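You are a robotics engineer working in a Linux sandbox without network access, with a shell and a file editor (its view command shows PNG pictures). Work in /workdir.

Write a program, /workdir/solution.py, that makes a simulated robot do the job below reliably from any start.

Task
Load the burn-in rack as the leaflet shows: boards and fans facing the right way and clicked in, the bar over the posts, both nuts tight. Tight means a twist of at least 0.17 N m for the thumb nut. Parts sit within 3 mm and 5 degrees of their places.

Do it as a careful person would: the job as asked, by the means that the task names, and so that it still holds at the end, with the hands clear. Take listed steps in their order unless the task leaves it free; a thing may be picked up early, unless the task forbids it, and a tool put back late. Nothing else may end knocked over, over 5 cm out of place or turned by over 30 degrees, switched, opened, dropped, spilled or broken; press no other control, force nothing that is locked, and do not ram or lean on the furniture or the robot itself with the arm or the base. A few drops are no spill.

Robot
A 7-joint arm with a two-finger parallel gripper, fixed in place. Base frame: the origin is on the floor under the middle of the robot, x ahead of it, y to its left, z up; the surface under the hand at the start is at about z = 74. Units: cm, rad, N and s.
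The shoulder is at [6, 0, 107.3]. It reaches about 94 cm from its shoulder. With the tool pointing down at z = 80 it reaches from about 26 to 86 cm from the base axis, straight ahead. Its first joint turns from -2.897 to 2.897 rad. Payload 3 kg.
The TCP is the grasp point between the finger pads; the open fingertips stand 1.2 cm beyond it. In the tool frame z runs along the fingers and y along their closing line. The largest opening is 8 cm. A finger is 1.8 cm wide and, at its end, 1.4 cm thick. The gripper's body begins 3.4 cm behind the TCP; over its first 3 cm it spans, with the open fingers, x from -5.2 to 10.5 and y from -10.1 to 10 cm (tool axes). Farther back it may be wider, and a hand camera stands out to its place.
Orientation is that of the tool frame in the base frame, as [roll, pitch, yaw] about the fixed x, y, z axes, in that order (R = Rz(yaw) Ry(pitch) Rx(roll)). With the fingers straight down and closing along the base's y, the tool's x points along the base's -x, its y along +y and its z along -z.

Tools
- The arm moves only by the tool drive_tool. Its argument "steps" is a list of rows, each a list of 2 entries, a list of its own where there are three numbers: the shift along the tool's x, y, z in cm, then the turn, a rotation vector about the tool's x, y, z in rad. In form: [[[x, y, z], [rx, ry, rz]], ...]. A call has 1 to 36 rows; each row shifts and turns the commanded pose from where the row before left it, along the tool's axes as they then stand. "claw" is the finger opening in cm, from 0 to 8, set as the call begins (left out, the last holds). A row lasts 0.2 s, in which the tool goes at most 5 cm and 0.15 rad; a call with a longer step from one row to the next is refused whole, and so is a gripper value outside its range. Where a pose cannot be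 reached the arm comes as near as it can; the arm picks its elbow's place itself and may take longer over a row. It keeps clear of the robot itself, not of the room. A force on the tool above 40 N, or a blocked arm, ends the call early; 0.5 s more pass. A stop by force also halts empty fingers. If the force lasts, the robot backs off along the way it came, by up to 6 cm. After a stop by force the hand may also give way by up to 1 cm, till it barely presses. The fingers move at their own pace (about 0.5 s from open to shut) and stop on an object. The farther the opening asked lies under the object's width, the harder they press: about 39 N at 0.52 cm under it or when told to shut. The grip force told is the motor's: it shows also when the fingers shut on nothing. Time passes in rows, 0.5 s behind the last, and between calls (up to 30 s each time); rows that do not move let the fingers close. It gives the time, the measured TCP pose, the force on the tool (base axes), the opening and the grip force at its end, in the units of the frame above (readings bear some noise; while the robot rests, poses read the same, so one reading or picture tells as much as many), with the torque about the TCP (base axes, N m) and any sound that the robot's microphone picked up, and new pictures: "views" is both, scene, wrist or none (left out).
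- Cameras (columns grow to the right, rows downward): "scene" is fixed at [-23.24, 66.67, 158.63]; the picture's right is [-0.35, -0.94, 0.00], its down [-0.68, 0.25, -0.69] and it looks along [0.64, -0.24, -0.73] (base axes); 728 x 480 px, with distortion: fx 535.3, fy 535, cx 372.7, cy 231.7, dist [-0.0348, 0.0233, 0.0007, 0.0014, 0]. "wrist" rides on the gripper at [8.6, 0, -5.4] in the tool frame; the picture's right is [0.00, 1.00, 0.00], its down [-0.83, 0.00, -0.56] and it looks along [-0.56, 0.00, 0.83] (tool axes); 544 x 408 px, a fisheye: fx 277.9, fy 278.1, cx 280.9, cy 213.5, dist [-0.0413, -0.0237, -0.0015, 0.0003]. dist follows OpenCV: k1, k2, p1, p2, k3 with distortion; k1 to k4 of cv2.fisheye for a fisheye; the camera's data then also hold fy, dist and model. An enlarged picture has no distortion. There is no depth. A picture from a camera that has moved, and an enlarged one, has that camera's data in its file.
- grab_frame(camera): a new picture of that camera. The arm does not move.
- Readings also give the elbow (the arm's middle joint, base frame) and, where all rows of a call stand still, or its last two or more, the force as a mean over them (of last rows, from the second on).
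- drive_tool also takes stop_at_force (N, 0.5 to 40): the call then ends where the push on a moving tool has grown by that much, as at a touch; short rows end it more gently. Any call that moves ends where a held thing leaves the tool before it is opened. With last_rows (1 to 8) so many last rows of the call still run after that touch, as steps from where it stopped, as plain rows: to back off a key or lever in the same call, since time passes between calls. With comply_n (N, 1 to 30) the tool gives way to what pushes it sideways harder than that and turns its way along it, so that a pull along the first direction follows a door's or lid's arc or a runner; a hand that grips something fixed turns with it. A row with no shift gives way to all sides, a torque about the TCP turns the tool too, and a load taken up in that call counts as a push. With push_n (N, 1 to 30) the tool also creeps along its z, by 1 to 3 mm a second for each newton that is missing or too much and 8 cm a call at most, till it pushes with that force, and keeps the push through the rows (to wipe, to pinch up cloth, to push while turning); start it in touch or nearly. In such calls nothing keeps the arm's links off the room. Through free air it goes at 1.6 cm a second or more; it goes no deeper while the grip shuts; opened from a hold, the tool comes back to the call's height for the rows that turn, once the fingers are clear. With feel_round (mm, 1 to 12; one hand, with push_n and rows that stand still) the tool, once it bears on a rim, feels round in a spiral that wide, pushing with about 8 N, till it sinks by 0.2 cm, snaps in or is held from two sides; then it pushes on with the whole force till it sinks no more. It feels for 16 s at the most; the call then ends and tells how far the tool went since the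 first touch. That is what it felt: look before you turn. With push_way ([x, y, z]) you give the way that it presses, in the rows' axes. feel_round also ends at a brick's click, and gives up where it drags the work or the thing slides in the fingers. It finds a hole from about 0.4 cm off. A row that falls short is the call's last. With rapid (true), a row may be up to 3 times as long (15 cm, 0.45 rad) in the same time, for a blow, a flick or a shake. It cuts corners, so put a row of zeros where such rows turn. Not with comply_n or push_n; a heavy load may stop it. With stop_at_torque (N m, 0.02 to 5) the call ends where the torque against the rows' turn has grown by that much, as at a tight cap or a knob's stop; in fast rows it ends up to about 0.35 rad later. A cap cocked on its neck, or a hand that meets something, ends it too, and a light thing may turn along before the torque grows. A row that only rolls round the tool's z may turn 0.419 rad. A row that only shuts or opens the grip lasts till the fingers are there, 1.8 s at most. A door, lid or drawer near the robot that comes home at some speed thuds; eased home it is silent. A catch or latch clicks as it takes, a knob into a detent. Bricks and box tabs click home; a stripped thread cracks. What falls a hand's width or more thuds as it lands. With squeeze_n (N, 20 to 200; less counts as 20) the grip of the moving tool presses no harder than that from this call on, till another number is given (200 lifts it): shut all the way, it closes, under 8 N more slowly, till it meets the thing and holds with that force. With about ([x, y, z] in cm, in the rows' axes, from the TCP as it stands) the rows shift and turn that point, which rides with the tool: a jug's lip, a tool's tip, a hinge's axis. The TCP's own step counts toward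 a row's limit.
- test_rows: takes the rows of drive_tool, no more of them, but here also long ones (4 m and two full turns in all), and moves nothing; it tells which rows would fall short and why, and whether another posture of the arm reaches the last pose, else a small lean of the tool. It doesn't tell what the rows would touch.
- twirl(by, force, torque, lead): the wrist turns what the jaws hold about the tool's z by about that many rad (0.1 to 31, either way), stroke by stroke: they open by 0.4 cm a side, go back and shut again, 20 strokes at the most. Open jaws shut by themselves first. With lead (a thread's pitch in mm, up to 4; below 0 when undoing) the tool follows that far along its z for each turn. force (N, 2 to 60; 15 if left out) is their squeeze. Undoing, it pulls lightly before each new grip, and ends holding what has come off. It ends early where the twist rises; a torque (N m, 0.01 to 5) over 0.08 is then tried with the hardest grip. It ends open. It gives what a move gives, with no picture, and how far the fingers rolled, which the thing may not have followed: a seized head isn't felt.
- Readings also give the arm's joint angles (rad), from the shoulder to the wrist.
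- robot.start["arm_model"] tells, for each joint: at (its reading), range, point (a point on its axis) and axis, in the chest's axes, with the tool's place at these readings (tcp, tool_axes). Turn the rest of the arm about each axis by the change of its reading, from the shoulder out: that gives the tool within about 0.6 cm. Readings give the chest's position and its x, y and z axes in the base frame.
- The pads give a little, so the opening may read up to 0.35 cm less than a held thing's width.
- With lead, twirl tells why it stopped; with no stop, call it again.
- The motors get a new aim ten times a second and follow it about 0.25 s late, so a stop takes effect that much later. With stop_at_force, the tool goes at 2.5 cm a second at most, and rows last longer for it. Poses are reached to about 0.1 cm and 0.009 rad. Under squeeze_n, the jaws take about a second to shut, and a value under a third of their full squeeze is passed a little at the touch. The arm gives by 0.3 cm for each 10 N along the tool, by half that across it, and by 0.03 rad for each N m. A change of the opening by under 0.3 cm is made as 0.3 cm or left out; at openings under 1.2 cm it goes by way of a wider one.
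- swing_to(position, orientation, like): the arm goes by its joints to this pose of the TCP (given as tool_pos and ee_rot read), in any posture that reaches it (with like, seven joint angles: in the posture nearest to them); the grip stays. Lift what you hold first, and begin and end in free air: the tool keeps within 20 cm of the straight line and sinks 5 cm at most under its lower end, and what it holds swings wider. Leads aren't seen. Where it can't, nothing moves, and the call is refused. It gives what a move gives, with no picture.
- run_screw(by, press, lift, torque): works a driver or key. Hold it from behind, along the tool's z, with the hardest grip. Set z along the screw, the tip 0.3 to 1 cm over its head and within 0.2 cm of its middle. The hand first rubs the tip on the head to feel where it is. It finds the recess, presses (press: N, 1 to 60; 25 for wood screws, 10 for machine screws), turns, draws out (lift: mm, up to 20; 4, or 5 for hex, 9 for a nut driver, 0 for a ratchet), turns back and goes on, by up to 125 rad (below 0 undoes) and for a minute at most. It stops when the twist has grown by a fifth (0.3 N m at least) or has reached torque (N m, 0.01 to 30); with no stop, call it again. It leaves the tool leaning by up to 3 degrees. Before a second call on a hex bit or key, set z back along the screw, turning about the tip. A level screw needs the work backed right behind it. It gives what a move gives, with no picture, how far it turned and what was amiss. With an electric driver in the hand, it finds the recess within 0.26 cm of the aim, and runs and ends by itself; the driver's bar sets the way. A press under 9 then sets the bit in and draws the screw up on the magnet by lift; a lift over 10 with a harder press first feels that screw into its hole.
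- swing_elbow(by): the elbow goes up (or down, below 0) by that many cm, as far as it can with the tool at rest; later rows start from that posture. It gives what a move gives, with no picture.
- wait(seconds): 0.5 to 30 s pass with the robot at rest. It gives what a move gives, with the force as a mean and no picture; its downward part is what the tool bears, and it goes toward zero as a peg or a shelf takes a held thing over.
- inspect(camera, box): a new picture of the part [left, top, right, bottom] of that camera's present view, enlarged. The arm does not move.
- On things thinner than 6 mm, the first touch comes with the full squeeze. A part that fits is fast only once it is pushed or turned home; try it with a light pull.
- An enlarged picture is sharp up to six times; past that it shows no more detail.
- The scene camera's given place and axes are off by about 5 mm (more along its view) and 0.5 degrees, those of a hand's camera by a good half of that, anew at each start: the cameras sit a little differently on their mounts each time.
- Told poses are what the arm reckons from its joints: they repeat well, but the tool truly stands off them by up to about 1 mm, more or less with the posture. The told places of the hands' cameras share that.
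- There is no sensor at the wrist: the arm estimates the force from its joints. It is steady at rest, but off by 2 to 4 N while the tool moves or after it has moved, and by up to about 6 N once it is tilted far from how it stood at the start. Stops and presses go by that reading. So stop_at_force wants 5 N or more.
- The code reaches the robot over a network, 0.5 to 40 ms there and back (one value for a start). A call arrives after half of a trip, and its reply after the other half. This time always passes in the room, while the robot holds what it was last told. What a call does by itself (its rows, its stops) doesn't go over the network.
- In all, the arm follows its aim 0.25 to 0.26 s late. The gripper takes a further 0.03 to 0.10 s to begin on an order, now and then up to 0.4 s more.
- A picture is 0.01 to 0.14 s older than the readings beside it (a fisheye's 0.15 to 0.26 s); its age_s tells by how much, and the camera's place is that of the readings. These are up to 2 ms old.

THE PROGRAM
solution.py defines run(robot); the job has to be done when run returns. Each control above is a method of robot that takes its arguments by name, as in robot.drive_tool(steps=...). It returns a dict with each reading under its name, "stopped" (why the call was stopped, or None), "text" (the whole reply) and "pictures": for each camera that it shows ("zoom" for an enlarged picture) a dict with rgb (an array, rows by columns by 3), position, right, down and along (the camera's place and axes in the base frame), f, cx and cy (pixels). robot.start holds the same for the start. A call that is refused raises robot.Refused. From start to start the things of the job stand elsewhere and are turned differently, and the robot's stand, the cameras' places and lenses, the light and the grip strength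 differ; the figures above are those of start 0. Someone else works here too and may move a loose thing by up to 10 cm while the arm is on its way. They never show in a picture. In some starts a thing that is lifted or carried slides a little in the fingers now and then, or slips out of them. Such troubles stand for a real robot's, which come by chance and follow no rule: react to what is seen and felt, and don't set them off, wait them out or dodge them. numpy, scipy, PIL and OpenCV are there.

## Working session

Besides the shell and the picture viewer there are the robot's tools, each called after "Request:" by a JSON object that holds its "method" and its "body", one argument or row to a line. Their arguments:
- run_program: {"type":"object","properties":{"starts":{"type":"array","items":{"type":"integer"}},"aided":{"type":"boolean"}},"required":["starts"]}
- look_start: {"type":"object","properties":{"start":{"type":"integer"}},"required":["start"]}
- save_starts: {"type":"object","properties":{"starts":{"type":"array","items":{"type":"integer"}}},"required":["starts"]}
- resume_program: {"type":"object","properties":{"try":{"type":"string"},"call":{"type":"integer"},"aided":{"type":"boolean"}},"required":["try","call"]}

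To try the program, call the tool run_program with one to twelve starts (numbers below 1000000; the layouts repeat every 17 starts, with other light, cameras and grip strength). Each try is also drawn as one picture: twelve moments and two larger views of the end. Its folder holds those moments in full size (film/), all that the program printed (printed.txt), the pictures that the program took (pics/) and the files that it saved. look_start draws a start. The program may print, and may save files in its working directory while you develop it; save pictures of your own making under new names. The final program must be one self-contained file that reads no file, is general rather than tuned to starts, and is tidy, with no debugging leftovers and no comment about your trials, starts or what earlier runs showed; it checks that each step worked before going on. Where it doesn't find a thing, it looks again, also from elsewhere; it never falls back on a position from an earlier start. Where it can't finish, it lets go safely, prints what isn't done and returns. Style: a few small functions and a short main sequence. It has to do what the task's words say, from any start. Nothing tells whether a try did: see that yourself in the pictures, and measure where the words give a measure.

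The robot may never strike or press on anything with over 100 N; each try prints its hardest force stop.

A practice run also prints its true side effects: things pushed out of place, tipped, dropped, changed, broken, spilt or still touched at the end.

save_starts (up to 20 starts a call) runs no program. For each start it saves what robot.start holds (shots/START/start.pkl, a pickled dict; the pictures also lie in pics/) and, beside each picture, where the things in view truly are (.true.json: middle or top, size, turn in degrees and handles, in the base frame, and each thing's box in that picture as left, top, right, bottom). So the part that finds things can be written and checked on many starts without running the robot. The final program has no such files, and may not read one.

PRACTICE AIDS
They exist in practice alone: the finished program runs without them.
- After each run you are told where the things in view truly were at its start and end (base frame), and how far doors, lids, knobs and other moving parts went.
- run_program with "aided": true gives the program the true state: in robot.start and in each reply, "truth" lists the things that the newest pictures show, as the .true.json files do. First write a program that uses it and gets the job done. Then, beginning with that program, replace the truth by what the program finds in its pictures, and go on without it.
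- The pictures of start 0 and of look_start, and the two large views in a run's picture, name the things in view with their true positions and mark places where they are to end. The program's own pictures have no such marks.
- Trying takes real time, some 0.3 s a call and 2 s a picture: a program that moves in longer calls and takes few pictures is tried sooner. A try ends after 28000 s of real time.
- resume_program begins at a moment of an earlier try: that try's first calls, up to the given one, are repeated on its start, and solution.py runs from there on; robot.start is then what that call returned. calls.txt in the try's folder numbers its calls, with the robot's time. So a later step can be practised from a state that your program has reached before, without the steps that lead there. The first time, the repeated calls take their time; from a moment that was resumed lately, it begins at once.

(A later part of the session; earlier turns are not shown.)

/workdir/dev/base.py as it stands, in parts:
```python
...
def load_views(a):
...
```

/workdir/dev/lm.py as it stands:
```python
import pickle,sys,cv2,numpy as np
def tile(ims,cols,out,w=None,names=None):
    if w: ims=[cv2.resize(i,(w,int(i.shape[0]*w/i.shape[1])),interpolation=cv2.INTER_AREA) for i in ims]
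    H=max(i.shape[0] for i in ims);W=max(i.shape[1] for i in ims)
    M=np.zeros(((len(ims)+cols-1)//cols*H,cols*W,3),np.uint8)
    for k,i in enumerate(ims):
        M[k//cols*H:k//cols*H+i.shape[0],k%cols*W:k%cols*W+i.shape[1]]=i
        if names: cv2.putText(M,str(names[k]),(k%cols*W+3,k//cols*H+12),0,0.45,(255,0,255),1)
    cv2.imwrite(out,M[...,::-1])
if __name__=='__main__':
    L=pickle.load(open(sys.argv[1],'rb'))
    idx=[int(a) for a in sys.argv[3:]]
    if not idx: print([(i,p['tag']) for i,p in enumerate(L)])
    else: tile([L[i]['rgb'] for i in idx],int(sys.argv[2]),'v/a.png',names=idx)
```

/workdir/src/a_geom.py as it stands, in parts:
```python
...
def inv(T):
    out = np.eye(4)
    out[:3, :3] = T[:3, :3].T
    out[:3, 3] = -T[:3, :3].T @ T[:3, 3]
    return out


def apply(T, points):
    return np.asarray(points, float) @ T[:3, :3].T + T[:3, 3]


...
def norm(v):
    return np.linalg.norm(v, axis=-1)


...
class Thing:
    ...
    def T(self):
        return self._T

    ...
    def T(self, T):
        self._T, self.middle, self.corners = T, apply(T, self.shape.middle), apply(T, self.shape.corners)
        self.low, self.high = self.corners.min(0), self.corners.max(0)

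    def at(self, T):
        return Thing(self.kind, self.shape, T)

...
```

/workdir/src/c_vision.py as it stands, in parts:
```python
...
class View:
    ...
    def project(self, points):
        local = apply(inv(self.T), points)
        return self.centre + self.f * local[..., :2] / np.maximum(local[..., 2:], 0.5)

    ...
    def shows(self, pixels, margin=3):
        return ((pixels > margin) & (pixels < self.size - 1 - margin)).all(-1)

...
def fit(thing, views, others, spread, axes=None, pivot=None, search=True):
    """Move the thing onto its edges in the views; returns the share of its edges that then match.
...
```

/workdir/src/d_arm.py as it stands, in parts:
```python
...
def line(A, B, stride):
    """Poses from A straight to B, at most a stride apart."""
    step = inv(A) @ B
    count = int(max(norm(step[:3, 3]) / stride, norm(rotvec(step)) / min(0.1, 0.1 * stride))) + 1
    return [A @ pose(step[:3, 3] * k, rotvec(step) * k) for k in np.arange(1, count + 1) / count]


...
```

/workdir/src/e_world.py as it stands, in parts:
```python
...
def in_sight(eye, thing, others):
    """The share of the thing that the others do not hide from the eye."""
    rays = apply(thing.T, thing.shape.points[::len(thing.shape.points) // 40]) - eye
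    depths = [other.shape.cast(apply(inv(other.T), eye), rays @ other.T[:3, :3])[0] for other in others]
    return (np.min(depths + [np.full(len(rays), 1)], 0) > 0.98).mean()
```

```bash
cd /workdir; cat src/h_job.py; cat dev/t27.py dev/t28.py dev/off.py
```

```text
# ------------------------------------------------------------------ handling the parts

def size_up(cell, part):
    """Looks at a part from close by and corrects its pose; says whether it is still there."""
    size, others = part.shape.radius, cell.besides(part)
    views = cell.watch(part, 13 + size, size + 2)
    ratings = {thing: rate(thing, views, others) for thing in look_alikes(part.at(part.T))}
    if max(ratings.values()) < 0.68:
        views += cell.watch(part, 16 + size, size + 4)
        places = [part.middle] + patches(part.kind, views, part.middle, 3, others)[:1]
        things = list(ratings) + list(filter(None, [search(part.kind, views, places, others, 0.68)]))
        for thing in [thing.at(thing.T) for thing in things]:
            fit(thing, views, others, [0.5, 0.5, 0.5, 10, 10, 6])
            things.append(thing)
        ratings = {thing: rate(thing, views, others) for thing in things}
    best = max(ratings, key=ratings.get)
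    rest = settled(best, others)
    if part.kind != "board" and norm(rotvec(inv(rest.T) @ best.T)) < 0.15:
        ratings[rest] = rate(rest, views, others, level=True) + 0.05
    best = max(ratings, key=ratings.get)
    trace("size_up", best, list(ratings.values()), best.middle - part.middle)  #D
    part.T = levelled(best)
    return ratings[best] > SURE


def fetch(cell, kind, seat):
    """Sizes up a loose part of this kind: one in the seat's way, else the last one handled, unless it has failed twice."""
    near, due = None, Thing(kind, SHAPES[kind], seat)
    for _ in range(4):
        loose = [thing for thing in cell.besides(*cell.fixed) if thing.kind == kind]
        loose.sort(key=lambda thing: (min(thing.gap(due), thing.gap(due.at(raised(seat, 4)))) < 1, -(cell.tries[thing] // 2)))
        if loose and cell.tries[loose[-1]] < 4 and size_up(cell, loose[-1]):
            return loose[-1]
        if loose:
            cell.things.remove(loose[-1])
            cell.ghosts.append(loose[-1])
            near = loose[-1].middle
        cell.survey(near)
    cell.ghosts = []
    raise Trouble(f"a {kind} was not found")


def drag(cell, part):
    """Draws a part that the fingers cannot get round into the open, with their tips pressed on it."""
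    arm, (touch, move) = cell.arm, plan_drag(cell, part)
    trace("drag", touch, move[:3, 3])  #D
    arm.grip(0)
    cell.travel(raised(touch, 2))
    arm.settle(raised(touch, 0.7), 0.05)
    if lower(cell, 2.4, 5, 0.1):
        pressed = raised(arm.T, -0.2)
        arm.follow([pressed] + line(pressed, move @ pressed, 0.3), stop_at_force=18)
        part.T = pose((arm.T - touch)[:3, 3] * (1, 1, 0)) @ part.T
    arm.follow(line(arm.T, raised(arm.T, 4), 0.6))
    cell.things.remove(part)
    cell.hunches = [settled(part, cell.things)]
    arm.grip(8)
    cell.survey(part.middle)


def take(cell, part, grasp):
    """Closes the fingers on the part, after a last look at it."""
    arm, opening = cell.arm, gape(grasp.width, grasp.skew)
    arm.grip(opening)
    cell.travel(skewed(part, grasp).T @ grasp.T @ grasp.back)
    seen = part.at(part.T)
    share = fit(seen, [arm.look(part.middle, part.shape.radius + 1)], cell.besides(part), [0.2, 0.2, 0.03, 0.5, 0.5, 1])
    trace("hover", share, inv(part.T) @ seen.T)  #D
    if share > 0.45:
        part.T = seen.T
    elif in_sight((arm.T @ arm.mount)[:3, 3], part, cell.besides(part)) > 0.3:
        raise Trouble(f"the {part.kind} is no longer where it was")
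    goal, cell.grasp = skewed(part, grasp).T @ grasp.T, grasp
    arm.settle(goal @ grasp.back)
    arm.settle(goal if arm.follow(line(arm.T, goal, 0.3), stop_at_force=8) else raised(arm.T, 0.1), 0.04)
    if norm((goal - arm.T)[:3, 3]) < 0.5:
        arm.grip(0)
    if abs(arm.opening - grasp.width + 0.05) > 0.4:
        trace("opening", arm.opening, inv(goal) @ arm.T)  #D
        arm.grip(opening)
        arm.follow(line(arm.T, goal @ grasp.back, 0.5))
        raise Trouble(f"the fingers did not get round the {part.kind}")
    cell.things.remove(part)
    cell.load = part.at(pose((inv(arm.T) @ goal)[:3, 3] * (1, 0, 1)) @ inv(grasp.T))


def lift(cell):
    """Draws the part up; a board that leans in a slot is first set upright, lest it jam there."""
    arm, held = cell.arm, cell.arm.T @ cell.load.T
    if cell.load.kind == "board" and tilt(held) < 7:
        foot = pose(held[:3, 3])
        arm.follow(line(arm.T, foot @ pose(turn=np.cross(held[:3, 2], Z)) @ inv(foot) @ arm.T, 0.2))
    if not arm.follow(line(arm.T, raised(arm.T, 2), 0.3), stop_at_force=20):
        raise Trouble(f"the {let_go(cell).kind} is held fast")
    study_load(cell)


def holding(cell):
    return cell.load is not None and cell.arm.opening > cell.grasp.width - 0.7


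def study_load(cell):
    """Corrects the pose of the part in the fingers by a picture, which it returns."""
    arm, load = cell.arm, cell.load
    if not holding(cell):
        raise Trouble("a part has slipped out of the fingers")
    view = arm.look(apply(arm.T, load.middle), load.shape.radius + 2)
    if in_sight(view.T[:3, 3], load.at(arm.T @ load.T), [t for t in cell.things if t is not cell.rack]) < 0.4:
        return view
    shares = {}
    for slack, enough in ((1, 0.75), (4, 0.55), (10, 0)):
        held = load.at(arm.T @ load.T)
        spread = [0.15 * slack ** 0.8, 0.05 * slack ** 0.6, 0.15 * slack ** 0.8, 0.4 * slack ** 0.6, 1.5 * slack, slack ** 0.6]
        shares[held] = fit(held, [view], cell.things, spread, arm.T, arm.T[:3, 3]) - 0.015 * slack
        if max(shares.values()) > enough:
            break
    held = max(shares, key=shares.get)
    trace("load", list(shares.values()), inv(arm.T) @ held.T @ cell.grasp.T)  #D
    if shares[held] < 0.35:
        raise Trouble(f"the {load.kind} does not lie in the fingers as it should")
    load.T = inv(arm.T) @ held.T
    return view


def let_go(cell):
    """Opens the fingers and draws them off the part, which it returns."""
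    arm, part = cell.arm, cell.load.at(cell.arm.T @ cell.load.T)
    arm.grip(gape(cell.grasp.width))
    cell.load = None
    cell.things.append(part)
    arm.follow(line(arm.T, arm.T @ cell.grasp.back, 0.6))
    return part


def lower(cell, depth, force=7, stride=0.15):
    """Lowers the hand slowly till it bears on something; says whether it does."""
    arm = cell.arm
    return not arm.follow(line(arm.T, raised(arm.T, -depth), stride), stop_at_force=force)


def set_down(cell, place):
    """Brings the part in the hand to rest on the bench, in this pose."""
    cell.carry(raised(place, 2.5))
    study_load(cell)
    cell.arm.settle(raised(place, 0.5) @ inv(cell.load.T), 0.06)
    lower(cell, 1.2, 6, 0.1)


def aim(cell, seat, height):
    """Brings the part to this height over its seat (given in the rack's frame), by a picture of both."""
    arm = cell.arm
    view = study_load(cell)
    held, rack = cell.load.at(arm.T @ cell.load.T), cell.rack.at(cell.rack.T)
    point = apply(rack.T, seat[:3, 3])
    views = [view] if held.shape.radius > 8 else [view, arm.look(point, 14)]
    share = fit(rack, views, cell.besides(cell.rack) + [held], [0.1, 0.1, 0.05, 0.1, 0.1, 0.2], pivot=point)
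    goal = (rack.T if share > 0.4 else cell.rack.T) @ seat
    trace("aim", share, inv(cell.rack.T @ seat) @ goal, "off", inv(goal) @ held.T)  #D
    if cell.clearance(goal @ inv(cell.load.T), arm.opening, cell.things) < 0:
        raise Trouble(f"the {held.kind} has slid too far in the fingers")
    arm.settle(raised(goal, height) @ inv(cell.load.T))
    return goal


def insert(cell, seat, entry):
    """Lowers the part in the hand from the height at which it enters its seat till it is down."""
    arm = cell.arm
    cell.carry(raised(cell.rack.T @ seat, entry + 2))
    for _ in range(3):
        aim(cell, seat, entry + 0.5)
        goal = aim(cell, seat, entry + 0.3)
        lower(cell, entry + 0.8, stride=0.15 if entry > 0.6 else 0.08)
        trace("lowered", inv(goal) @ arm.T @ cell.load.T, arm.force)  #D
        for force, options in ((10, {}), (15, {}), (12, {"feel_round": 3})):
            if holding(cell) and (arm.T @ cell.load.T - goal)[2, 3] > 0.3:
                arm.push(force, **options)
                trace("eased", force, inv(goal) @ arm.T @ cell.load.T, arm.force)  #D
        if (arm.T @ cell.load.T - goal)[2, 3] < 0.3:
            study_load(cell)
        if (arm.T @ cell.load.T - goal)[2, 3] < 0.4:
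            return
        arm.follow(line(arm.T, raised(arm.T, (raised(goal, entry + 0.5) - arm.T @ cell.load.T)[2, 3]), 0.3))
    raise Trouble(f"the {cell.load.kind} does not enter its seat")


def press(cell):
    cell.arm.push(8)


def click_in(cell):
    """Presses harder and harder till a click has been heard."""
    for force in (15, 20, 25, 30, 30):
        if not cell.arm.clicks:
            cell.arm.push(force)
            trace("pressed", force, cell.arm.T, cell.arm.force)  #D
    if not cell.arm.clicks:
        raise Trouble(f"the {cell.load.kind} does not click in")


def roll(arm, angle):
    """Rolls the tool about its z in short calls; returns the twist that each ends with."""
    twists = []
    for _ in range(8):
        arm.follow(line(arm.T, arm.T @ rot("z", angle / 8), 0.7), 0)
        twists.append(arm.twist)
    return twists


def tighten(cell):
    """Runs the nut down its post, and wrings it with the hardest grip till that shows it to be tight."""
    arm, rolled = cell.arm, 0.0
    start = apply(arm.T, cell.load.T[:3, 3] * (1, 0, 1))

    def centre():
        height = max(cell.rack.T[2, 3] + NUT_SEAT, start[2] - 0.1 - 0.1 * rolled / (2 * np.pi))
        arm.settle(shift(*start[:2], height + GRIPS["nut"][0].point[2]) @ rot("z", heading(arm.T[:3, 0]) + 180) @ DOWN, 0.05)

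    for _ in range(10):
        reply = arm.note(arm.robot.twirl(by=9, lead=1, torque=0.3))
        rolled += reply["fingers rolled"]
        centre()
        if reply["stopped"] or rolled > 50:
            idle = np.median(roll(arm, -55 - np.degrees(arm.joints[6])))
            centre()
            arm.grip(0)
            twist = np.percentile(roll(arm, 100), 75) - idle if holding(cell) else 0
            trace("twist", twist, rolled, arm.opening)  #D
            if twist > 0.19:
                return
            rolled += np.radians(100)
    raise Trouble("the nut does not come tight")


def in_place(cell, part, seat, views):
    """Whether the views show the part within 3 mm and 5 degrees of its seat, facing the right way."""
    rack = cell.rack.at(cell.rack.T)
    fit(rack, views, cell.besides(cell.rack), [0.1, 0.1, 0.05, 0.1, 0.1, 0.2], pivot=part.middle)
    due = part.at(rack.T @ seat)
    shares = {thing: fit(thing, views, cell.besides(part), [0.15, 0.15, 0.2, 1, 1, 1])
              for thing in look_alikes(due.at(due.T))}
    seen = max(shares, key=shares.get)
    trace("sits", part.kind, list(shares.values()), seen.middle - due.middle, np.degrees(rotvec(inv(due.T) @ seen.T)))  #D
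    return shares[seen] > 0.5 and norm(seen.middle - due.middle) < 0.3 and norm(rotvec(inv(due.T) @ seen.T)) < np.radians(5)


def sits(cell, part, seat):
    size = part.shape.radius
    return (in_place(cell, part, seat, [cell.arm.look(part.middle, size + 5)])
            or in_place(cell, part, seat, cell.watch(part, 15 + size, size + 5, 3)))


# ------------------------------------------------------------------ the job

# A part enters its seat at the height "entry"; "run" is how far it is then screwed down.
Step = namedtuple("Step", "kind seat entry fasten run", defaults=[0])
NUT_SEAT = 9.06
JOB = ([Step("guide", shift(0, y, PLATE) @ rot("z", 180 * (y > 0)), 0.7, press) for y in (3.25, -3.25)]
       + [Step("board", shift(x, 0, SLOT_FLOOR), 3.4, click_in) for x in SLOTS]
       + [Step("fan", shift(x, y, PLATE), 0.7, click_in) for x, y in FAN_POCKETS]
       + [Step("sleeve", shift(x, y, PLATE), POST_TOP - PLATE, press) for x, y in POSTS]
       + [Step("bar", shift(0, POSTS[0][1], 8.26), 2.0, press)]
       + [Step("nut", shift(x, y, NUT_SEAT), 0.5, tighten, 0.72) for x, y in POSTS])


def has_entered(step, part, place):
    """Whether the part already stands straight in its seat, though it may not be home."""
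    off = inv(place) @ part.T
    return norm(off[:2, 3]) < 0.25 and off[2, 3] < step.run + 0.45 and norm(rotvec(off)[:2 + (step.kind not in ROUND)]) < 0.07


def move_on(cell, step):
    """Takes a part to the step's seat, or to a place from which it can get there; says whether it is seated."""
    seat = cell.rack.T @ step.seat
    part = fetch(cell, step.kind, seat)
    cell.tries[part] += 1
    grasp, place, final = plan(cell, part, seat, step.run + step.entry + 2, 0 if step.run else 25)
    if grasp is None:
        drag(cell, part)
        return False
    trace("plan", step.kind, grasp.name, grasp.skew, final, place, "lean", tilt(part.T @ grasp.T @ DOWN), place is not None and tilt(place @ grasp.T @ DOWN))  #D
    cell.tries[grasp.name] += 1
    take(cell, part, grasp)
    if final and has_entered(step, part, place):
        lower(cell, 0.4)
    else:
        lift(cell)
        cell.arm.clicks = 0
        if place is None:
            raise Trouble(f"the {step.kind} cannot be turned upright")
        if final or (step.kind == "board" and tilt(place) < 5):
            insert(cell, raised(inv(cell.rack.T) @ place, step.run), step.entry)
        else:
            set_down(cell, place)
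    if final:
        step.fasten(cell)
    part = let_go(cell)
    part.T = place
    if final and sits(cell, part, inv(cell.rack.T) @ place):
        cell.fixed.append(part)
        cell.seats[part] = inv(cell.rack.T) @ place
    return part in cell.fixed


def put_away(cell):
    """Lowers the part in the hand onto a free spot of the bench, as it hangs, and lets go."""
    arm, load = cell.arm, cell.load
    for rise in (1, 2, 3, 3):
        if cell.clearance(arm.T, arm.opening, cell.things, load=load) < 0.5:
            arm.follow(line(arm.T, raised(arm.T, rise), 0.3), stop_at_force=25)
    held = load.at(arm.T @ load.T)
    for spot, yaw in product(free_spots(cell, held, 3, 8), (0, 45, -45, 90, -90, 180)):
        there = stood(held.at(pose(spot) @ rot("z", yaw) @ pose(-held.middle) @ held.T), [])
        way = holding(cell) and cell.route(raised(there.T, 3) @ inv(load.T))
        if way and arm.follow(way):
            break
    if holding(cell):
        lower(cell, 20, 6)
        let_go(cell)


def free_hand(cell):
    """Puts away what the hand holds and draws it out from among the things; returns a part that it lost, as it left."""
    arm = cell.arm
    if holding(cell):
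        put_away(cell)
    lost, cell.load = cell.load and cell.load.at(arm.T @ cell.load.T), None
    for _ in range(4):
        if cell.clearance(arm.T, arm.opening, cell.things) < 1 or (lost and arm.T[2, 3] < BENCH_Z + 14):
            arm.follow(line(arm.T, arm.T @ shift(z=-3), 0.6), stop_at_force=20)
    return lost


def recover(cell, step):
    """Frees the hand, and looks for what fell out of it: where it fell, in its seat, and elsewhere."""
    lost = free_hand(cell)
    if lost:
        heights = np.arange(step.run + 0.15, step.run + step.entry, 0.7)
        cell.hunches = [stood(lost, cell.things)] + [lost.at(raised(cell.rack.T @ step.seat, h)) for h in heights]
        cell.arm.grip(8)
        cell.survey(lost.middle)


def install(cell, step):
    troubles, cell.tries, cell.hunches, cell.ghosts = [], Counter(), [], []
    for _ in range(16):
        try:
            recover(cell, step)
            if move_on(cell, step):
                return
        except (Trouble, cell.arm.robot.Refused) as trouble:
            trace("TROUBLE", trouble)  #D
            troubles.append(str(trouble))
    raise Trouble("; ".join(dict.fromkeys(troubles)) or f"the {step.kind} does not come to sit in its place")


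def inspect_work(cell):
    """Draws the hand back from the rack, and names the parts that are out of place."""
    cell.arm.grip(8)
    views = cell.watch(cell.rack, 32, 17, 3)
    return [part.kind for part, seat in cell.seats.items()
            if not in_place(cell, part, seat, views) and not sits(cell, part, seat)]


def run(robot):
    robot = _Spy(robot)  #D
    cell, to_do = Cell(robot), list(JOB)
    _STATE["cell"] = cell  #D
    try:
        cell.find_fixtures()
        cell.survey()
        cell.calibrate(cell.watch(cell.rack, 26, 17, 3))
        while to_do:
            checkpoint(cell, to_do[0])  #D
            install(cell, to_do[0])
            to_do.pop(0)
        amiss = inspect_work(cell)
        print(f"Not done, out of place: {', '.join(amiss)}." if amiss else "The rack is loaded.")
    except (Trouble, robot.Refused) as trouble:
        print(f"Not done: {', '.join(step.kind for step in to_do) or 'the last check'} ({trouble}).")
        with suppress(Trouble, robot.Refused):
            free_hand(cell)
    except Exception:  #D
        import traceback; trace(traceback.format_exc()); print("CRASH")  #D
exec(open('/workdir/dev/off.py').read())
for a in sys.argv[1:]:
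    run,cp,vi=a.split(':'); cell,V=offline(run,int(cp),int(vi)+1); v=V[int(vi)]; step=JOB[int(cp)]; cell.load=None
    part=min((t for t in cell.besides(*cell.fixed) if t.kind==step.kind),key=lambda t:norm(v.project(t.middle)-v.size/2))
    print(a,ps(part.T),'radius',norm((part.middle-cell.arm.shoulder)[:2]),cell.arm.shoulder)
    G=[g for g in grasps(part.kind) if part.T[2,:3]@g.T[:3,2]<-0.55 and abs(part.T[2,:3]@g.T[:3,1])<0.45]
    ok,wr=cell.arm.reaches([part.T@g.T for g in G]); C=Counter()
    for g,o,w in zip(G,ok,wr):
        T=part.T@g.T; gaps={t.kind:Thing('h',hand_shape(gape(g.width)),T).gap(t) for t in cell.besides(part)}; gaps['bench']=cell.clearance(T,gape(g.width),[]); k=min(gaps,key=gaps.get)
        C[(g.name[0],bool(o),k if gaps[k]<.12 else 'free')]+=1
    print(sorted(C.items()))
    P=touches(cell,part); print('touches',len(P),cell.arm.reaches(P)[0].sum() if P else 0, [(t.kind,round(float(part.gap(t)),2)) for t in cell.besides(part) if part.gap(t)<1])
exec(open('/workdir/dev/base.py').read())
def case(run,kind,idx,place):
    V=load_views(run); views=[V[i] for i in idx]; known=[t for t in views[0].things if not (t.kind==kind and norm(t.middle-place)<3)]
    R=resting(kind,views,np.array(place),known); out=[]
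    for t in R:
        r=rate(t,views,known); sh=fit(t.at(t.T),views,known,[.1,.1,.1,1,1,1],search=False)
        print(ps(t.T),t.middle,f'rate {r:.2f} share {sh:.2f} like {likeness(t,views,known):.2f}',upheld(t,known),[round(likeness(t,[v],known),2) for v in views]); out.append((r,t))
    t=max(out,key=lambda o:o[0])[1]
    return [overlay(v.crop(t.middle,2*t.shape.radius,400),[t],known) for v in views[:3]]
ims=case('032_start61','sleeve',[127,128,129],(54.3,37.5,74.7))+case('032_start66','fan',[186,187,188,189],(68,26.8,77))
tile(ims,3,'v/a.png',w=400)
exec(open('/workdir/dev/base.py').read())
class Fake:
    def __init__(s,start): s.start=start
def foot(run):
    d=pickle.load(open(f'/workdir/runs/{run}/cp0.pkl','rb')) if glob.glob(f'/workdir/runs/{run}/cp0.pkl') else None
    return ConvexHull(np.vstack([Thing(k,SHAPES[k],T).corners[:,:2] for k,T,_ in d['things'] if SHAPES[k].radius>8])).equations
def offline(run,cp,view=None):
    d=pickle.load(open(f'/workdir/runs/{run}/cp{cp}.pkl','rb')); cell=Cell(Fake(d['start']))
    cell.things=[Thing(k,SHAPES[k],T) for k,T,_ in d['things']]; cell.fixed=[t for t,(_,_,f) in zip(cell.things,d['things']) if f]
    cell.arm.mount_error,cell.arm.gain,cell.footprint,cell.headroom=d['err'],d['gain'],foot(run),0.0
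    V=load_views(run)
    if view is not None:
        v=V[view]; n=[t.middle for t in cell.fixed]; cell.things=list(v.things); cell.fixed=[t for t in cell.things if min(norm(t.middle-m) for m in n)<1e-3]
        cell.arm.T=v.tool; cell.arm.opening=round(v.blind[0].shape.solids[2][0][:,1].min()*2,1); cell.load=v.load and v.load.at(inv(v.tool)@v.load.T)
    cell.rack,cell.leaflet=cell.things[:2]
    return cell,V
```

```bash
cd /workdir; cat dev/base.py dev/sv.py dev/mv.py dev/t25.py dev/t24.py dev/inject.py dev/_cfg.py; cat build.sh final.sh res.sh; python3 dev/mv.py 3 500 032_start66:186 032_start66:187 032_start66:188 032_start61:127 032_start61:128 032_start61:129
```

```text
import pickle,sys,time,json,glob
sys.path.insert(0,'/workdir/dev')
for f in sorted(glob.glob('/workdir/src/[a-y]_*.py')): exec(compile(open(f).read(),f,'exec'))
from lm import tile
np.set_printoptions(precision=2,suppress=True,linewidth=170)
def trace(*a): print(*a)
def watchdog(): pass
def told(p):
    T=np.eye(4); T[:3,:3]=Rotation.from_matrix(np.c_[p['right'],p['down'],p['along']]).as_matrix(); T[:3,3]=p['position']; return T
def mkview(p,H=np.eye(4)):
    rgb=p['rgb']
    if p.get('model')=='radial':
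        K=np.array([[p['f'],0,p['cx']],[0,p['fy'],p['cy']],[0,0,1]]); rgb=cv2.undistort(rgb,K,p['dist'])
    return View(rgb,p['f'],(p['cx'],p['cy']),told(p)@H)
def overlay(v,things,others=(),z=1):
    im=cv2.resize(v.rgb,None,fx=z,fy=z,interpolation=cv2.INTER_CUBIC)
    for t in things:
        o=Outline(v,t,[x for x in list(things)+list(others) if x is not t],0.2,most=1500)
        if not len(o.index): continue
        off,cl=o.peaks(1.5)
        for p,a,c in zip(o.pixels,off,cl):
            cv2.circle(im,tuple(np.rint((p+.5)*z-.5).astype(int).tolist()),0 if o.scale*z<12 else 1,(0,255,0) if abs(a)<1.3 and c>.3 else (255,0,255),-1)
    return im
def ps(T): return f'{T[:3,3]} yaw {heading(T[:3,0]):.1f} tilt {tilt(T):.1f}'
KINDS={'card guide':'guide','spacer sleeve':'sleeve','hold-down bar':'bar','burn-in board':'board','cooling fan':'fan','thumb nut':'nut','fittings holder':'holder'}
def true_things(truth):
    out=[]
    for t in (truth['things'] if isinstance(truth,dict) else truth):
        k=KINDS.get(t['name'])
        if k:
            th=Thing(k,SHAPES[k],pose(t['centre'])@rot('z',t['yaw']+(180 if k=='guide' else 0))@pose(-SHAPES[k].middle)); th.tilt=t['tilt']
            if k=='board': th.T=pose(t['centre'])@rot('z',t['yaw'])@rot('y',4)@pose(-SHAPES[k].middle)
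            if k=='holder': th.T[2,3]=74
            out.append(th)
    return out
def survey_views(s):
    L,truth,mount=pickle.load(open(glob.glob(f'/workdir/runs/01[12]_start{s}/log.pkl')[0],'rb'))
    g=white_balance(L[0]['rgb']); V=[]
    for p in L:
        v=mkview(p); v.own=white_balance(v.rgb)/g; v.rgb=balanced(v.rgb,g); v.blind=[Thing('hand',blind_shape(8.0),p['T'])]; v.tag=p['tag']; V.append(v)
    TT=true_things(truth)
    if not any(t.kind=='holder' for t in TT): TT+=[t for t in true_things(L[-2]['truth']) if t.kind=='holder']
    return V,TT
def scene_view(s):
    d=pickle.load(open(f'/workdir/shots/{s}/start.pkl','rb')); v=mkview(d['pictures']['scene']); v.rgb=balanced(v.rgb,white_balance(v.rgb)); return v
def rundir(a): return sorted(glob.glob(f'/workdir/runs/*_start{a}'))[-1] if str(a).isdigit() else '/workdir/runs/'+a
def load_views(a):
    V=[]
    with open(rundir(a)+'/views.pkl','rb') as f:
        while True:
            try: d=pickle.load(f)
            except EOFError: break
            v=View(cv2.imdecode(d['jpg'],1),d['f'],d['centre'],d['T'],[Thing('hand',blind_shape(round(d['opening'],1)),d['tool'])])
            v.tool=d['tool']; v.things=[Thing(k,SHAPES[k],T) for k,T in d['things']]; v.load=d['load'] and Thing(d['load'][0],SHAPES[d['load'][0]],d['tool']@d['load'][1]); V.append(v)
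    return V
def truth0(s):
    out={}
    for c in ('scene','wrist'):
        for t in true_things(json.load(open(f'/workdir/shots/{s%17}/pics/000_{c}.true.json'))): out[(t.kind,*t.middle.round(1))]=t
    return list(out.values())
exec(open('/workdir/dev/base.py').read())
# usage: sv.py run cols width i j k ...   (overlay with the things known at the next view)
V=load_views(sys.argv[1]); idx=[int(a) for a in sys.argv[4:]]
ims=[]
for i in idx:
    v=V[i]; w=V[min(i+1,len(V)-1)]
    T=list(w.things)+([v.load] if v.load else [])
    ims.append(overlay(v,[t for t in T if v.shows(v.project(t.corners),-20).any()]) if int(sys.argv[3])>0 else v.rgb)
tile(ims,int(sys.argv[2]),'v/a.png',w=abs(int(sys.argv[3])),names=idx)
exec(open('/workdir/dev/base.py').read())
# usage: mv.py cols width run:idx ...
ims=[];names=[];C={}
for a in sys.argv[3:]:
    r,i=a.split(':'); i=int(i)
    if r not in C: C={r:load_views(r)}
    V=C[r]; v=V[i]; w=V[min(i+1,len(V)-1)]
    T=list(w.things)+([v.load] if v.load else [])
    ims.append(overlay(v,[t for t in T if v.shows(v.project(t.corners),-20).any()]) if int(sys.argv[2])>0 else v.rgb); names.append(a)
tile(ims,int(sys.argv[1]),'v/a.png',w=abs(int(sys.argv[2])),names=names)
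exec(open('/workdir/dev/off.py').read())
# low ways: t25 run step...
def draw(cell,paths,name):
    R=Relief(cell.things,cell.rack.middle); im=cv2.cvtColor(np.uint8(255-np.clip((R.heights.reshape(600,600)-74)*18+(R.heights.reshape(600,600)>74.1)*30,0,220)),cv2.COLOR_GRAY2RGB)
    g=np.mgrid[:600,:600].reshape(2,-1).T*.3+R.corner; im[(abs(cell.overhang(g))<.2).reshape(600,600)]=(0,160,255)
    im=cv2.resize(im,None,fx=2,fy=2,interpolation=cv2.INTER_NEAREST)
    for P in paths:
        for p in P: 
            q=(p[:2]-R.corner)/.15; h=np.clip((p[2]-74)/13,0,1); cv2.circle(im,(int(q[1]),int(q[0])),3,(int(255*h),int(200*(1-h)),0),-1)
    return im[300:900,300:900][::-1,::-1].copy()
if __name__=='__main__':
    ims=[];names=[]
    for a in sys.argv[1:]:
        run,i=a.split(':'); i=int(i); cell,V=offline(run,i); step=JOB[i]
        part=[t for t in cell.besides(*cell.fixed) if t.kind==step.kind][-1]
        grasp,place,final=plan(cell,part,cell.rack.T@step.seat,step.run+step.entry+2,0 if step.run else 25)
        cell.things.remove(part); cell.arm.T=raised(part.T@grasp.T,2); cell.arm.opening=grasp.width; cell.load=part.at(inv(grasp.T))
        goal=raised(place,step.run+step.entry+2 if final else 2.5)@grasp.T; t0=time.time(); way=cell.low_way(goal); t1=time.time(); ok=cell.passable(way,cell.leeway(goal))
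        L=[cell.load.at(T@cell.load.T) for T in way]; P=[(*l.middle[:2],l.low[2]) for l in L]
        print(a,step.kind,final,ok,len(way),f'{t1-t0:.1f}s',' '.join(f'{p[2]-74:.0f}' for p in P[::3]))
        if not ok: W,wr=cell.arm.reaches(way,0.03); print("  leeway",cell.leeway(goal),[(k,bool(W[k]),round(float(c),2),min(cell.things,key=lambda t:cell.clearance(T,cell.arm.opening,[t],wr[k],cell.load)).kind) for k,T in enumerate(way) for c in [cell.clearance(T,cell.arm.opening,cell.things,wr[k],cell.load)] if c<=cell.leeway(goal) or not W[k]][:6])
        ims.append(draw(cell,[np.array(P)],a)); names.append(a)
    tile(ims,4,'v/a.png',w=400,names=names)
exec(open('/workdir/dev/base.py').read())
# t24 run kind v1,v2,..  : search among these views for the one unexplained thing
def case(run,kind,idx):
    V=load_views(run); views=[V[i] for i in idx]; known=views[0].things; mid=views[0].on_level(views[0].size/2,75)
    c=[t for t in known if t.kind==kind and norm((t.middle-mid)[:2])<3.5]
    known=[t for t in known if t not in c[-1:]]
    t0=time.time(); P=patches(kind,views,mid,15,known); t=search(kind,views,P,known)
    print(run,idx,t and ps(t.T),f'{time.time()-t0:.0f}s')
    return overlay(views[0],[t] if t else [],known)
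if __name__=='__main__':
    ims=[case(*a.split(':')[:2],[int(x) for x in a.split(':')[2].split(',')]) for a in sys.argv[1:]]
    tile(ims,4,'v/a.png',w=400)
_follow = Arm.follow; _INJ = dict(left=None, load=None, step=None, n=0)
def _follow_inj(arm, poses, rest=2, **options):
    cell = _STATE.get("cell"); I = _INJ
    if cell and cell.load is not None and I["load"] is not cell.load:
        I["load"] = cell.load; I.setdefault("rng", np.random.default_rng(int(abs(cell.rack.T[:2, 3]).sum() * 1e4) + SEED))
        I["left"] = I["rng"].uniform(2, 50) if I["rng"].random() < ODDS.get(cell.load.kind, 0) and I["n"] < 1 else None
    if cell and cell.load is not None and I["left"] is not None and not options and arm.opening > 0.5:
        p = arm.T
        for i, T in enumerate(poses):
            I["left"] -= norm((T - p)[:3, 3]); p = T
            if I["left"] < 0:
                I["left"] = None; I["n"] += 1
                if i: _follow(arm, poses[:i], 0)
                _follow(arm, [q for q in poses[i:i + 2] if norm((q - arm.T)[:3, 3]) < 4.9][:1], 1, claw=float(min(8, cell.grasp.width + 0.8)))
                _follow(arm, [], 4, claw=0.0)
                trace("INJECT", cell.load.kind, "at", apply(inv(cell.rack.T), apply(arm.T, cell.load.middle)))
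                raise Trouble("injected")
    return _follow(arm, poses, rest, **options)
Arm.follow = _follow_inj
_install = install
def install(cell, step):
    _INJ["n"] = 0; i = [s is step for s in JOB].index(True)
    if i in SKIP: return
    try: _install(cell, step)
    except Trouble as t:
        trace("FAILED", i, step.kind, t); print("failed", i, step.kind); cell.arm.look_from_outside()
        with suppress(Trouble): free_hand(cell)
        if step.kind in ("guide",): raise
        if step.kind in ("sleeve", "bar"): SKIP.extend(range(12, 15))
SEED=2; SKIP=[]; ODDS=dict(guide=.4,board=.3,fan=.45,sleeve=.45,bar=.6,nut=.5)
#!/bin/bash
# usage: build.sh [extra files]
cd /workdir; cat src/[a-y]_*.py "$@" > solution.py; python -m pyflakes solution.py 2>/dev/null; python -m py_compile solution.py; wc -l solution.py
#!/bin/bash
cd /workdir; cat src/[a-y]_*.py | grep -v '#D$' > solution.py; python -m pyflakes solution.py; python -m py_compile solution.py; wc -l solution.py; grep -nE "trace\(\"|_STATE|keep_view|watchdog|checkpoint" solution.py
#!/bin/bash
# res.sh run first [last]: builds a solution that goes on from a checkpoint; prints the call to resume at
cat > /workdir/dev/_res.py <<EOT
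def run(robot):
    cell = restore(robot, "$1", $2)
    try:
        for step in JOB[$2:${3:-15}]:
            checkpoint(cell, step); install(cell, step)
    except Exception:
        import traceback; trace(traceback.format_exc()); print("failed")
EOT
cd /workdir; ./build.sh dev/hook.py dev/_res.py; python -c "import pickle; print('call', pickle.load(open('runs/$1/cp$2.pkl','rb'))['n'])"
```

View /workdir/v/a.png

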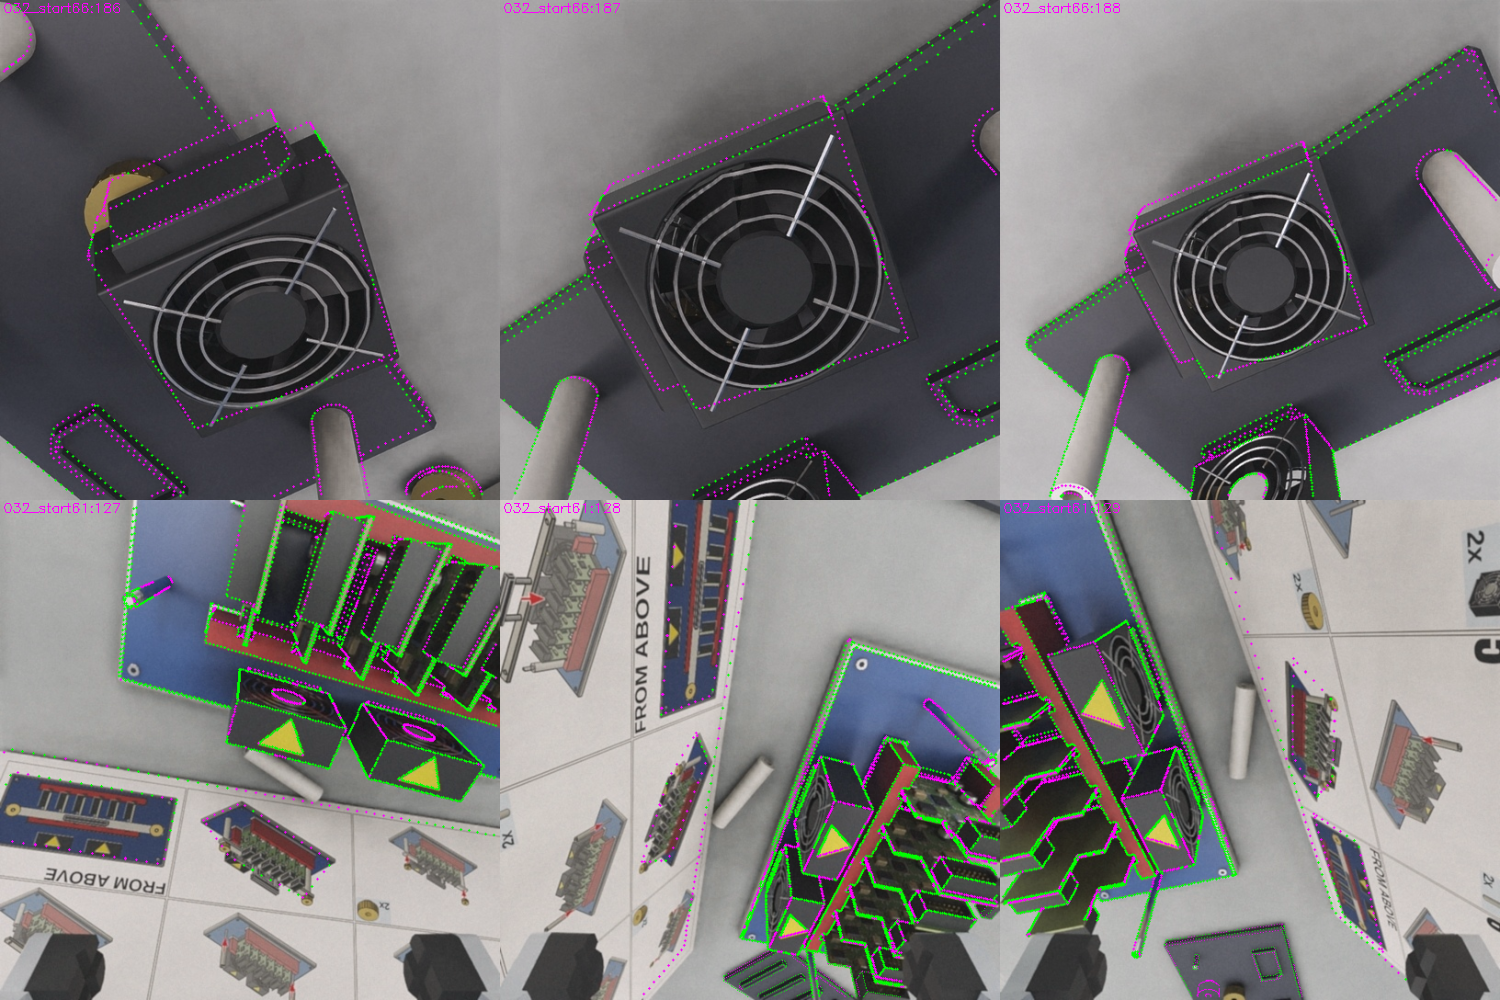

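```bash
cd /workdir; cat > dev/t29.py <<'E'
exec(open('/workdir/dev/base.py').read())
ims=[]
for run in ('031_start52','031_start55','032_start61','031_start57','031_start58'):
    try: V=load_views(run)
    except Exception as e: continue
    best={1:[], -1:[]}
    for i,v in enumerate(V[:-1]):
        for t in V[i+1].things:
            if t.kind=='fan' and v.shows(v.project(t.corners)).all():
                e=apply(inv(t.T),v.T[:3,3])-(0,0,3.74); s=1 if e[1]>0 else -1
                if in_sight(v.T[:3,3],t,[o for o in V[i+1].things if o is not t and o.kind not in('holder','rack')])>0.8: best[s].append((abs(e[1])/norm(e)*min(v.f/norm(e),40),i,t))
    for s in (1,-1):
        if not best[s]: continue
        m,i,t=max(best[s],key=lambda o:o[0]); v=V[i]; t=t.at(t.T); fit(t,[v],[o for o in v.things if norm(o.middle-t.middle)>1],[.1,.1,.1,1,1,1])
        g=np.mgrid[-3.5:3.5:1/60,-3.5:3.5:1/60]; P=np.stack([g[1],np.full(g[0].shape,s*1.27),3.74-g[0]],-1)
        px=np.float32(v.project(apply(t.T,P))); im=cv2.remap(v.rgb,px[...,0],px[...,1],cv2.INTER_LINEAR); im=np.uint8((im/255)**.6*255)
        for r in range(-3,4): cv2.line(im,(210+60*r,205),(210+60*r,215),(0,255,0),1); cv2.line(im,(205,210+60*r),(215,210+60*r),(0,255,0),1)
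        ims.append(im); print(run,s,i,m)
tile(ims[:8],4,'v/a.png',w=420)
E
ls runs | grep -E "^031|^032" | tr '\n' ' '; python3 dev/t29.py
```

```text
031_start34 031_start35 031_start36 031_start37 031_start39 031_start42 031_start43 031_start46 031_start47 031_start48 031_start49 031_start50 032_start51 032_start52 032_start53 032_start55 032_start57 032_start58 032_start61 032_start62 032_start64 032_start65 032_start66 032_start67 032_start61 1 106 12.87275206733714
032_start61 -1 111 19.24671742743114
```

View /workdir/v/a.png

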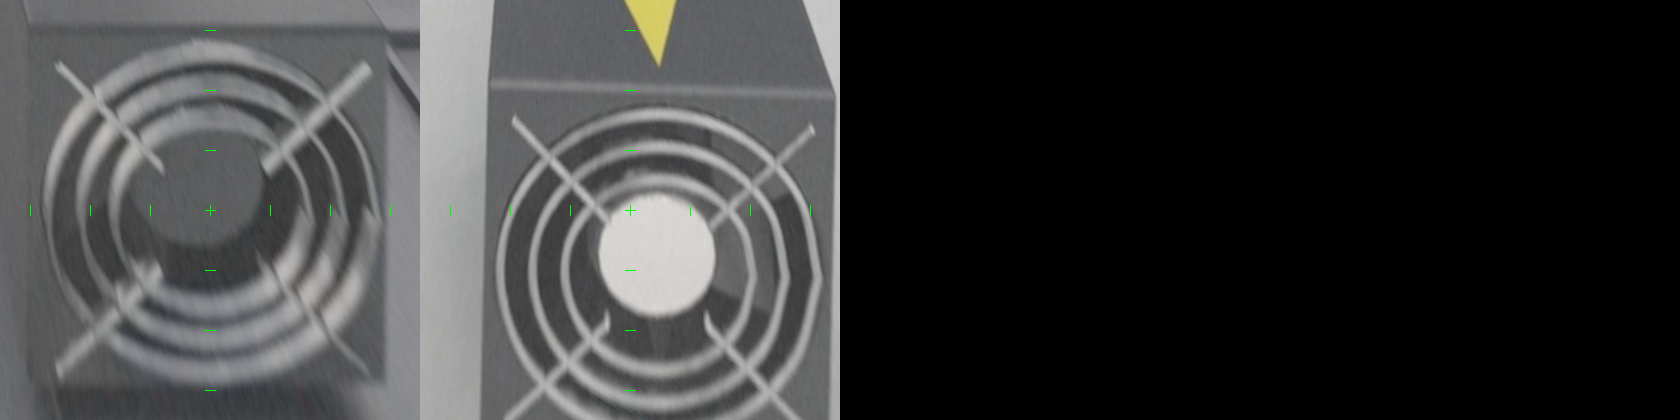

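```bash
cd /workdir; cat dev/hook.py | head -80; grep -n "size_up" runs/032_start66/log.txt | grep fan | cut -c1-260 | head -20
```

```text
import pickle, time as _time
_T0 = _time.time(); _VIEWS = []; _STATE = {}
np.set_printoptions(precision=2, suppress=True, linewidth=200)
def _fmt(a):
    if isinstance(a, np.ndarray) and a.shape == (4, 4): return f"<{a[:3,3]} r{np.degrees(rotvec(a))}>"
    if isinstance(a, Thing): return f"{a.kind}<{a.middle} yaw {heading(a.T[:3,0]):.1f} tilt {tilt(a.T):.1f}>"
    if isinstance(a, (float, np.floating)): return f"{a:.2f}"
    if isinstance(a, list): return "[" + " ".join(map(_fmt, a)) + "]"
    return str(a)
def trace(*a):
    with open("log.txt", "a") as f: print(f"{_time.time()-_T0:.0f}s c{_STATE.get('n',0)} v{len(_VIEWS)}", *map(_fmt, a), file=f)
def keep_view(view, arm):
    cell = _STATE.get("cell")
    d = dict(jpg=cv2.imencode(".jpg", view.rgb, [1, 96])[1], f=view.f, centre=view.centre, T=view.T, tool=arm.T, opening=arm.opening,
             things=[(t.kind, t.T) for t in cell.things] if cell else [], load=(cell.load.kind, cell.load.T) if cell and cell.load else None)
    _VIEWS.append(0); view.n = len(_VIEWS) - 1
    with open("views.pkl", "ab") as f: pickle.dump(d, f)
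class _Spy:
    def __init__(s, r): s.r = r; s.start = r.start; s.Refused = r.Refused
    def __getattr__(s, n):
        def call(**k):
            _STATE["n"] = _STATE.get("n", 0) + 1
            o = getattr(s.r, n)(**k); s.last = o; _STATE["t"] = _time.time()
            if "truth" in o: _STATE["truth"] = o["truth"]
            extra = [l for l in o["text"].split("\n") if l.split(":")[0] not in ("time_s","tool_pos","ee_rot","force","moment","opening","gripper_force","joint angles","elbow","chest position","chest axes","mean force","joints allow a turn about the tool's z of")]
            if n not in ("inspect", "grab_frame") and (extra or o["stopped"]): trace("  *", n, {a: b for a, b in k.items() if a != "steps"}, o.get("time_s"), o.get("tool_pos"), o.get("force"), o.get("opening"), " | ".join(extra)[:700])
            return o
        return call
def checkpoint(cell, step):
    i = [s is step for s in JOB].index(True); trace("=====", step.kind, i)
    st = {k: v for k, v in cell.arm.robot.start.items()}
    pickle.dump(dict(things=[(t.kind, t.T, t in cell.fixed) for t in cell.things], err=cell.arm.mount_error, gain=cell.arm.gain,
                     foot=cell.footprint, n=_STATE["n"], start=st), open(f"cp{i}.pkl", "wb"))
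def restore(robot, run, i):
    d = pickle.load(open(f"/workdir/runs/{run}/cp{i}.pkl", "rb")); spy = _Spy(robot); now = robot.start
    spy.start = d.get("start") or pickle.load(open(f"/workdir/shots/{run.split('start')[1]}/start.pkl", "rb"))
    cell = _STATE["cell"] = Cell(spy); cell.arm.note(robot.drive_tool(steps=STILL)); _STATE["n"] = d["n"] + 1
    cell.things = [Thing(k, SHAPES[k], T) for k, T, _ in d["things"]]; cell.rack, cell.leaflet = cell.things[:2]
    cell.fixed = [t for t, (_, _, f) in zip(cell.things, d["things"]) if f]
    cell.arm.mount_error, cell.arm.gain, cell.footprint, cell.headroom = d["err"], d["gain"], d["foot"], 0.0
    if isinstance(cell.footprint, list): cell.footprint = ConvexHull(np.vstack([Thing(k, SHAPES[k], T).corners[:, :2] for k, T, _ in pickle.load(open(f"/workdir/runs/{run}/cp0.pkl", "rb"))["things"] if SHAPES[k].radius > 8])).equations
    return cell
def watchdog():
    if _time.time() - _STATE.get("t", _time.time()) > 1500 or _time.time() - _T0 > 6500: raise RuntimeError("watchdog")
260:3889s c918 v166 size_up fan<[70.68 42.2  75.79] yaw -134.8 tilt 98.5> [0.86 0.71 0.55 0.57 0.64 0.57] [ 0.01  0.15 -0.11]
274:5046s c971 v177 size_up fan<[17.4   7.03 75.25] yaw -174.4 tilt 90.0> [0.00 0.00 0.00 0.00 0.00 0.00 0.00 0.00 0.00 0.00 0.05] [-0.  -0.   0.1]
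283:5384s c1015 v190 size_up fan<[68.45 26.91 76.13] yaw 111.2 tilt 82.0> [0.31 -0.02 0.25 0.35 0.39 0.37 0.17 0.26 0.35 0.39] [ 0.14  0.31 -0.24]
289:6069s c1055 v203 size_up fan<[30.77 19.89 75.26] yaw -143.2 tilt 90.0> [-0.28 -0.28 -0.30 -0.28 -0.28 -0.28 -0.28 -0.29 -0.27 -0.28 -0.22] [ 1.34  0.03 -0.01]
298:6219s c1082 v210 size_up fan<[16.31 42.08 77.64] yaw -57.3 tilt 31.2> [-0.16 -0.16 -0.12 -0.39] [-0.78 -0.75 -0.18]
306:6542s c1124 v223 size_up fan<[78.47 27.47 78.21] yaw -55.7 tilt 1.7> [0.54 0.17 0.52 0.03 0.44] [ 0.04  0.17 -0.1 ]
```

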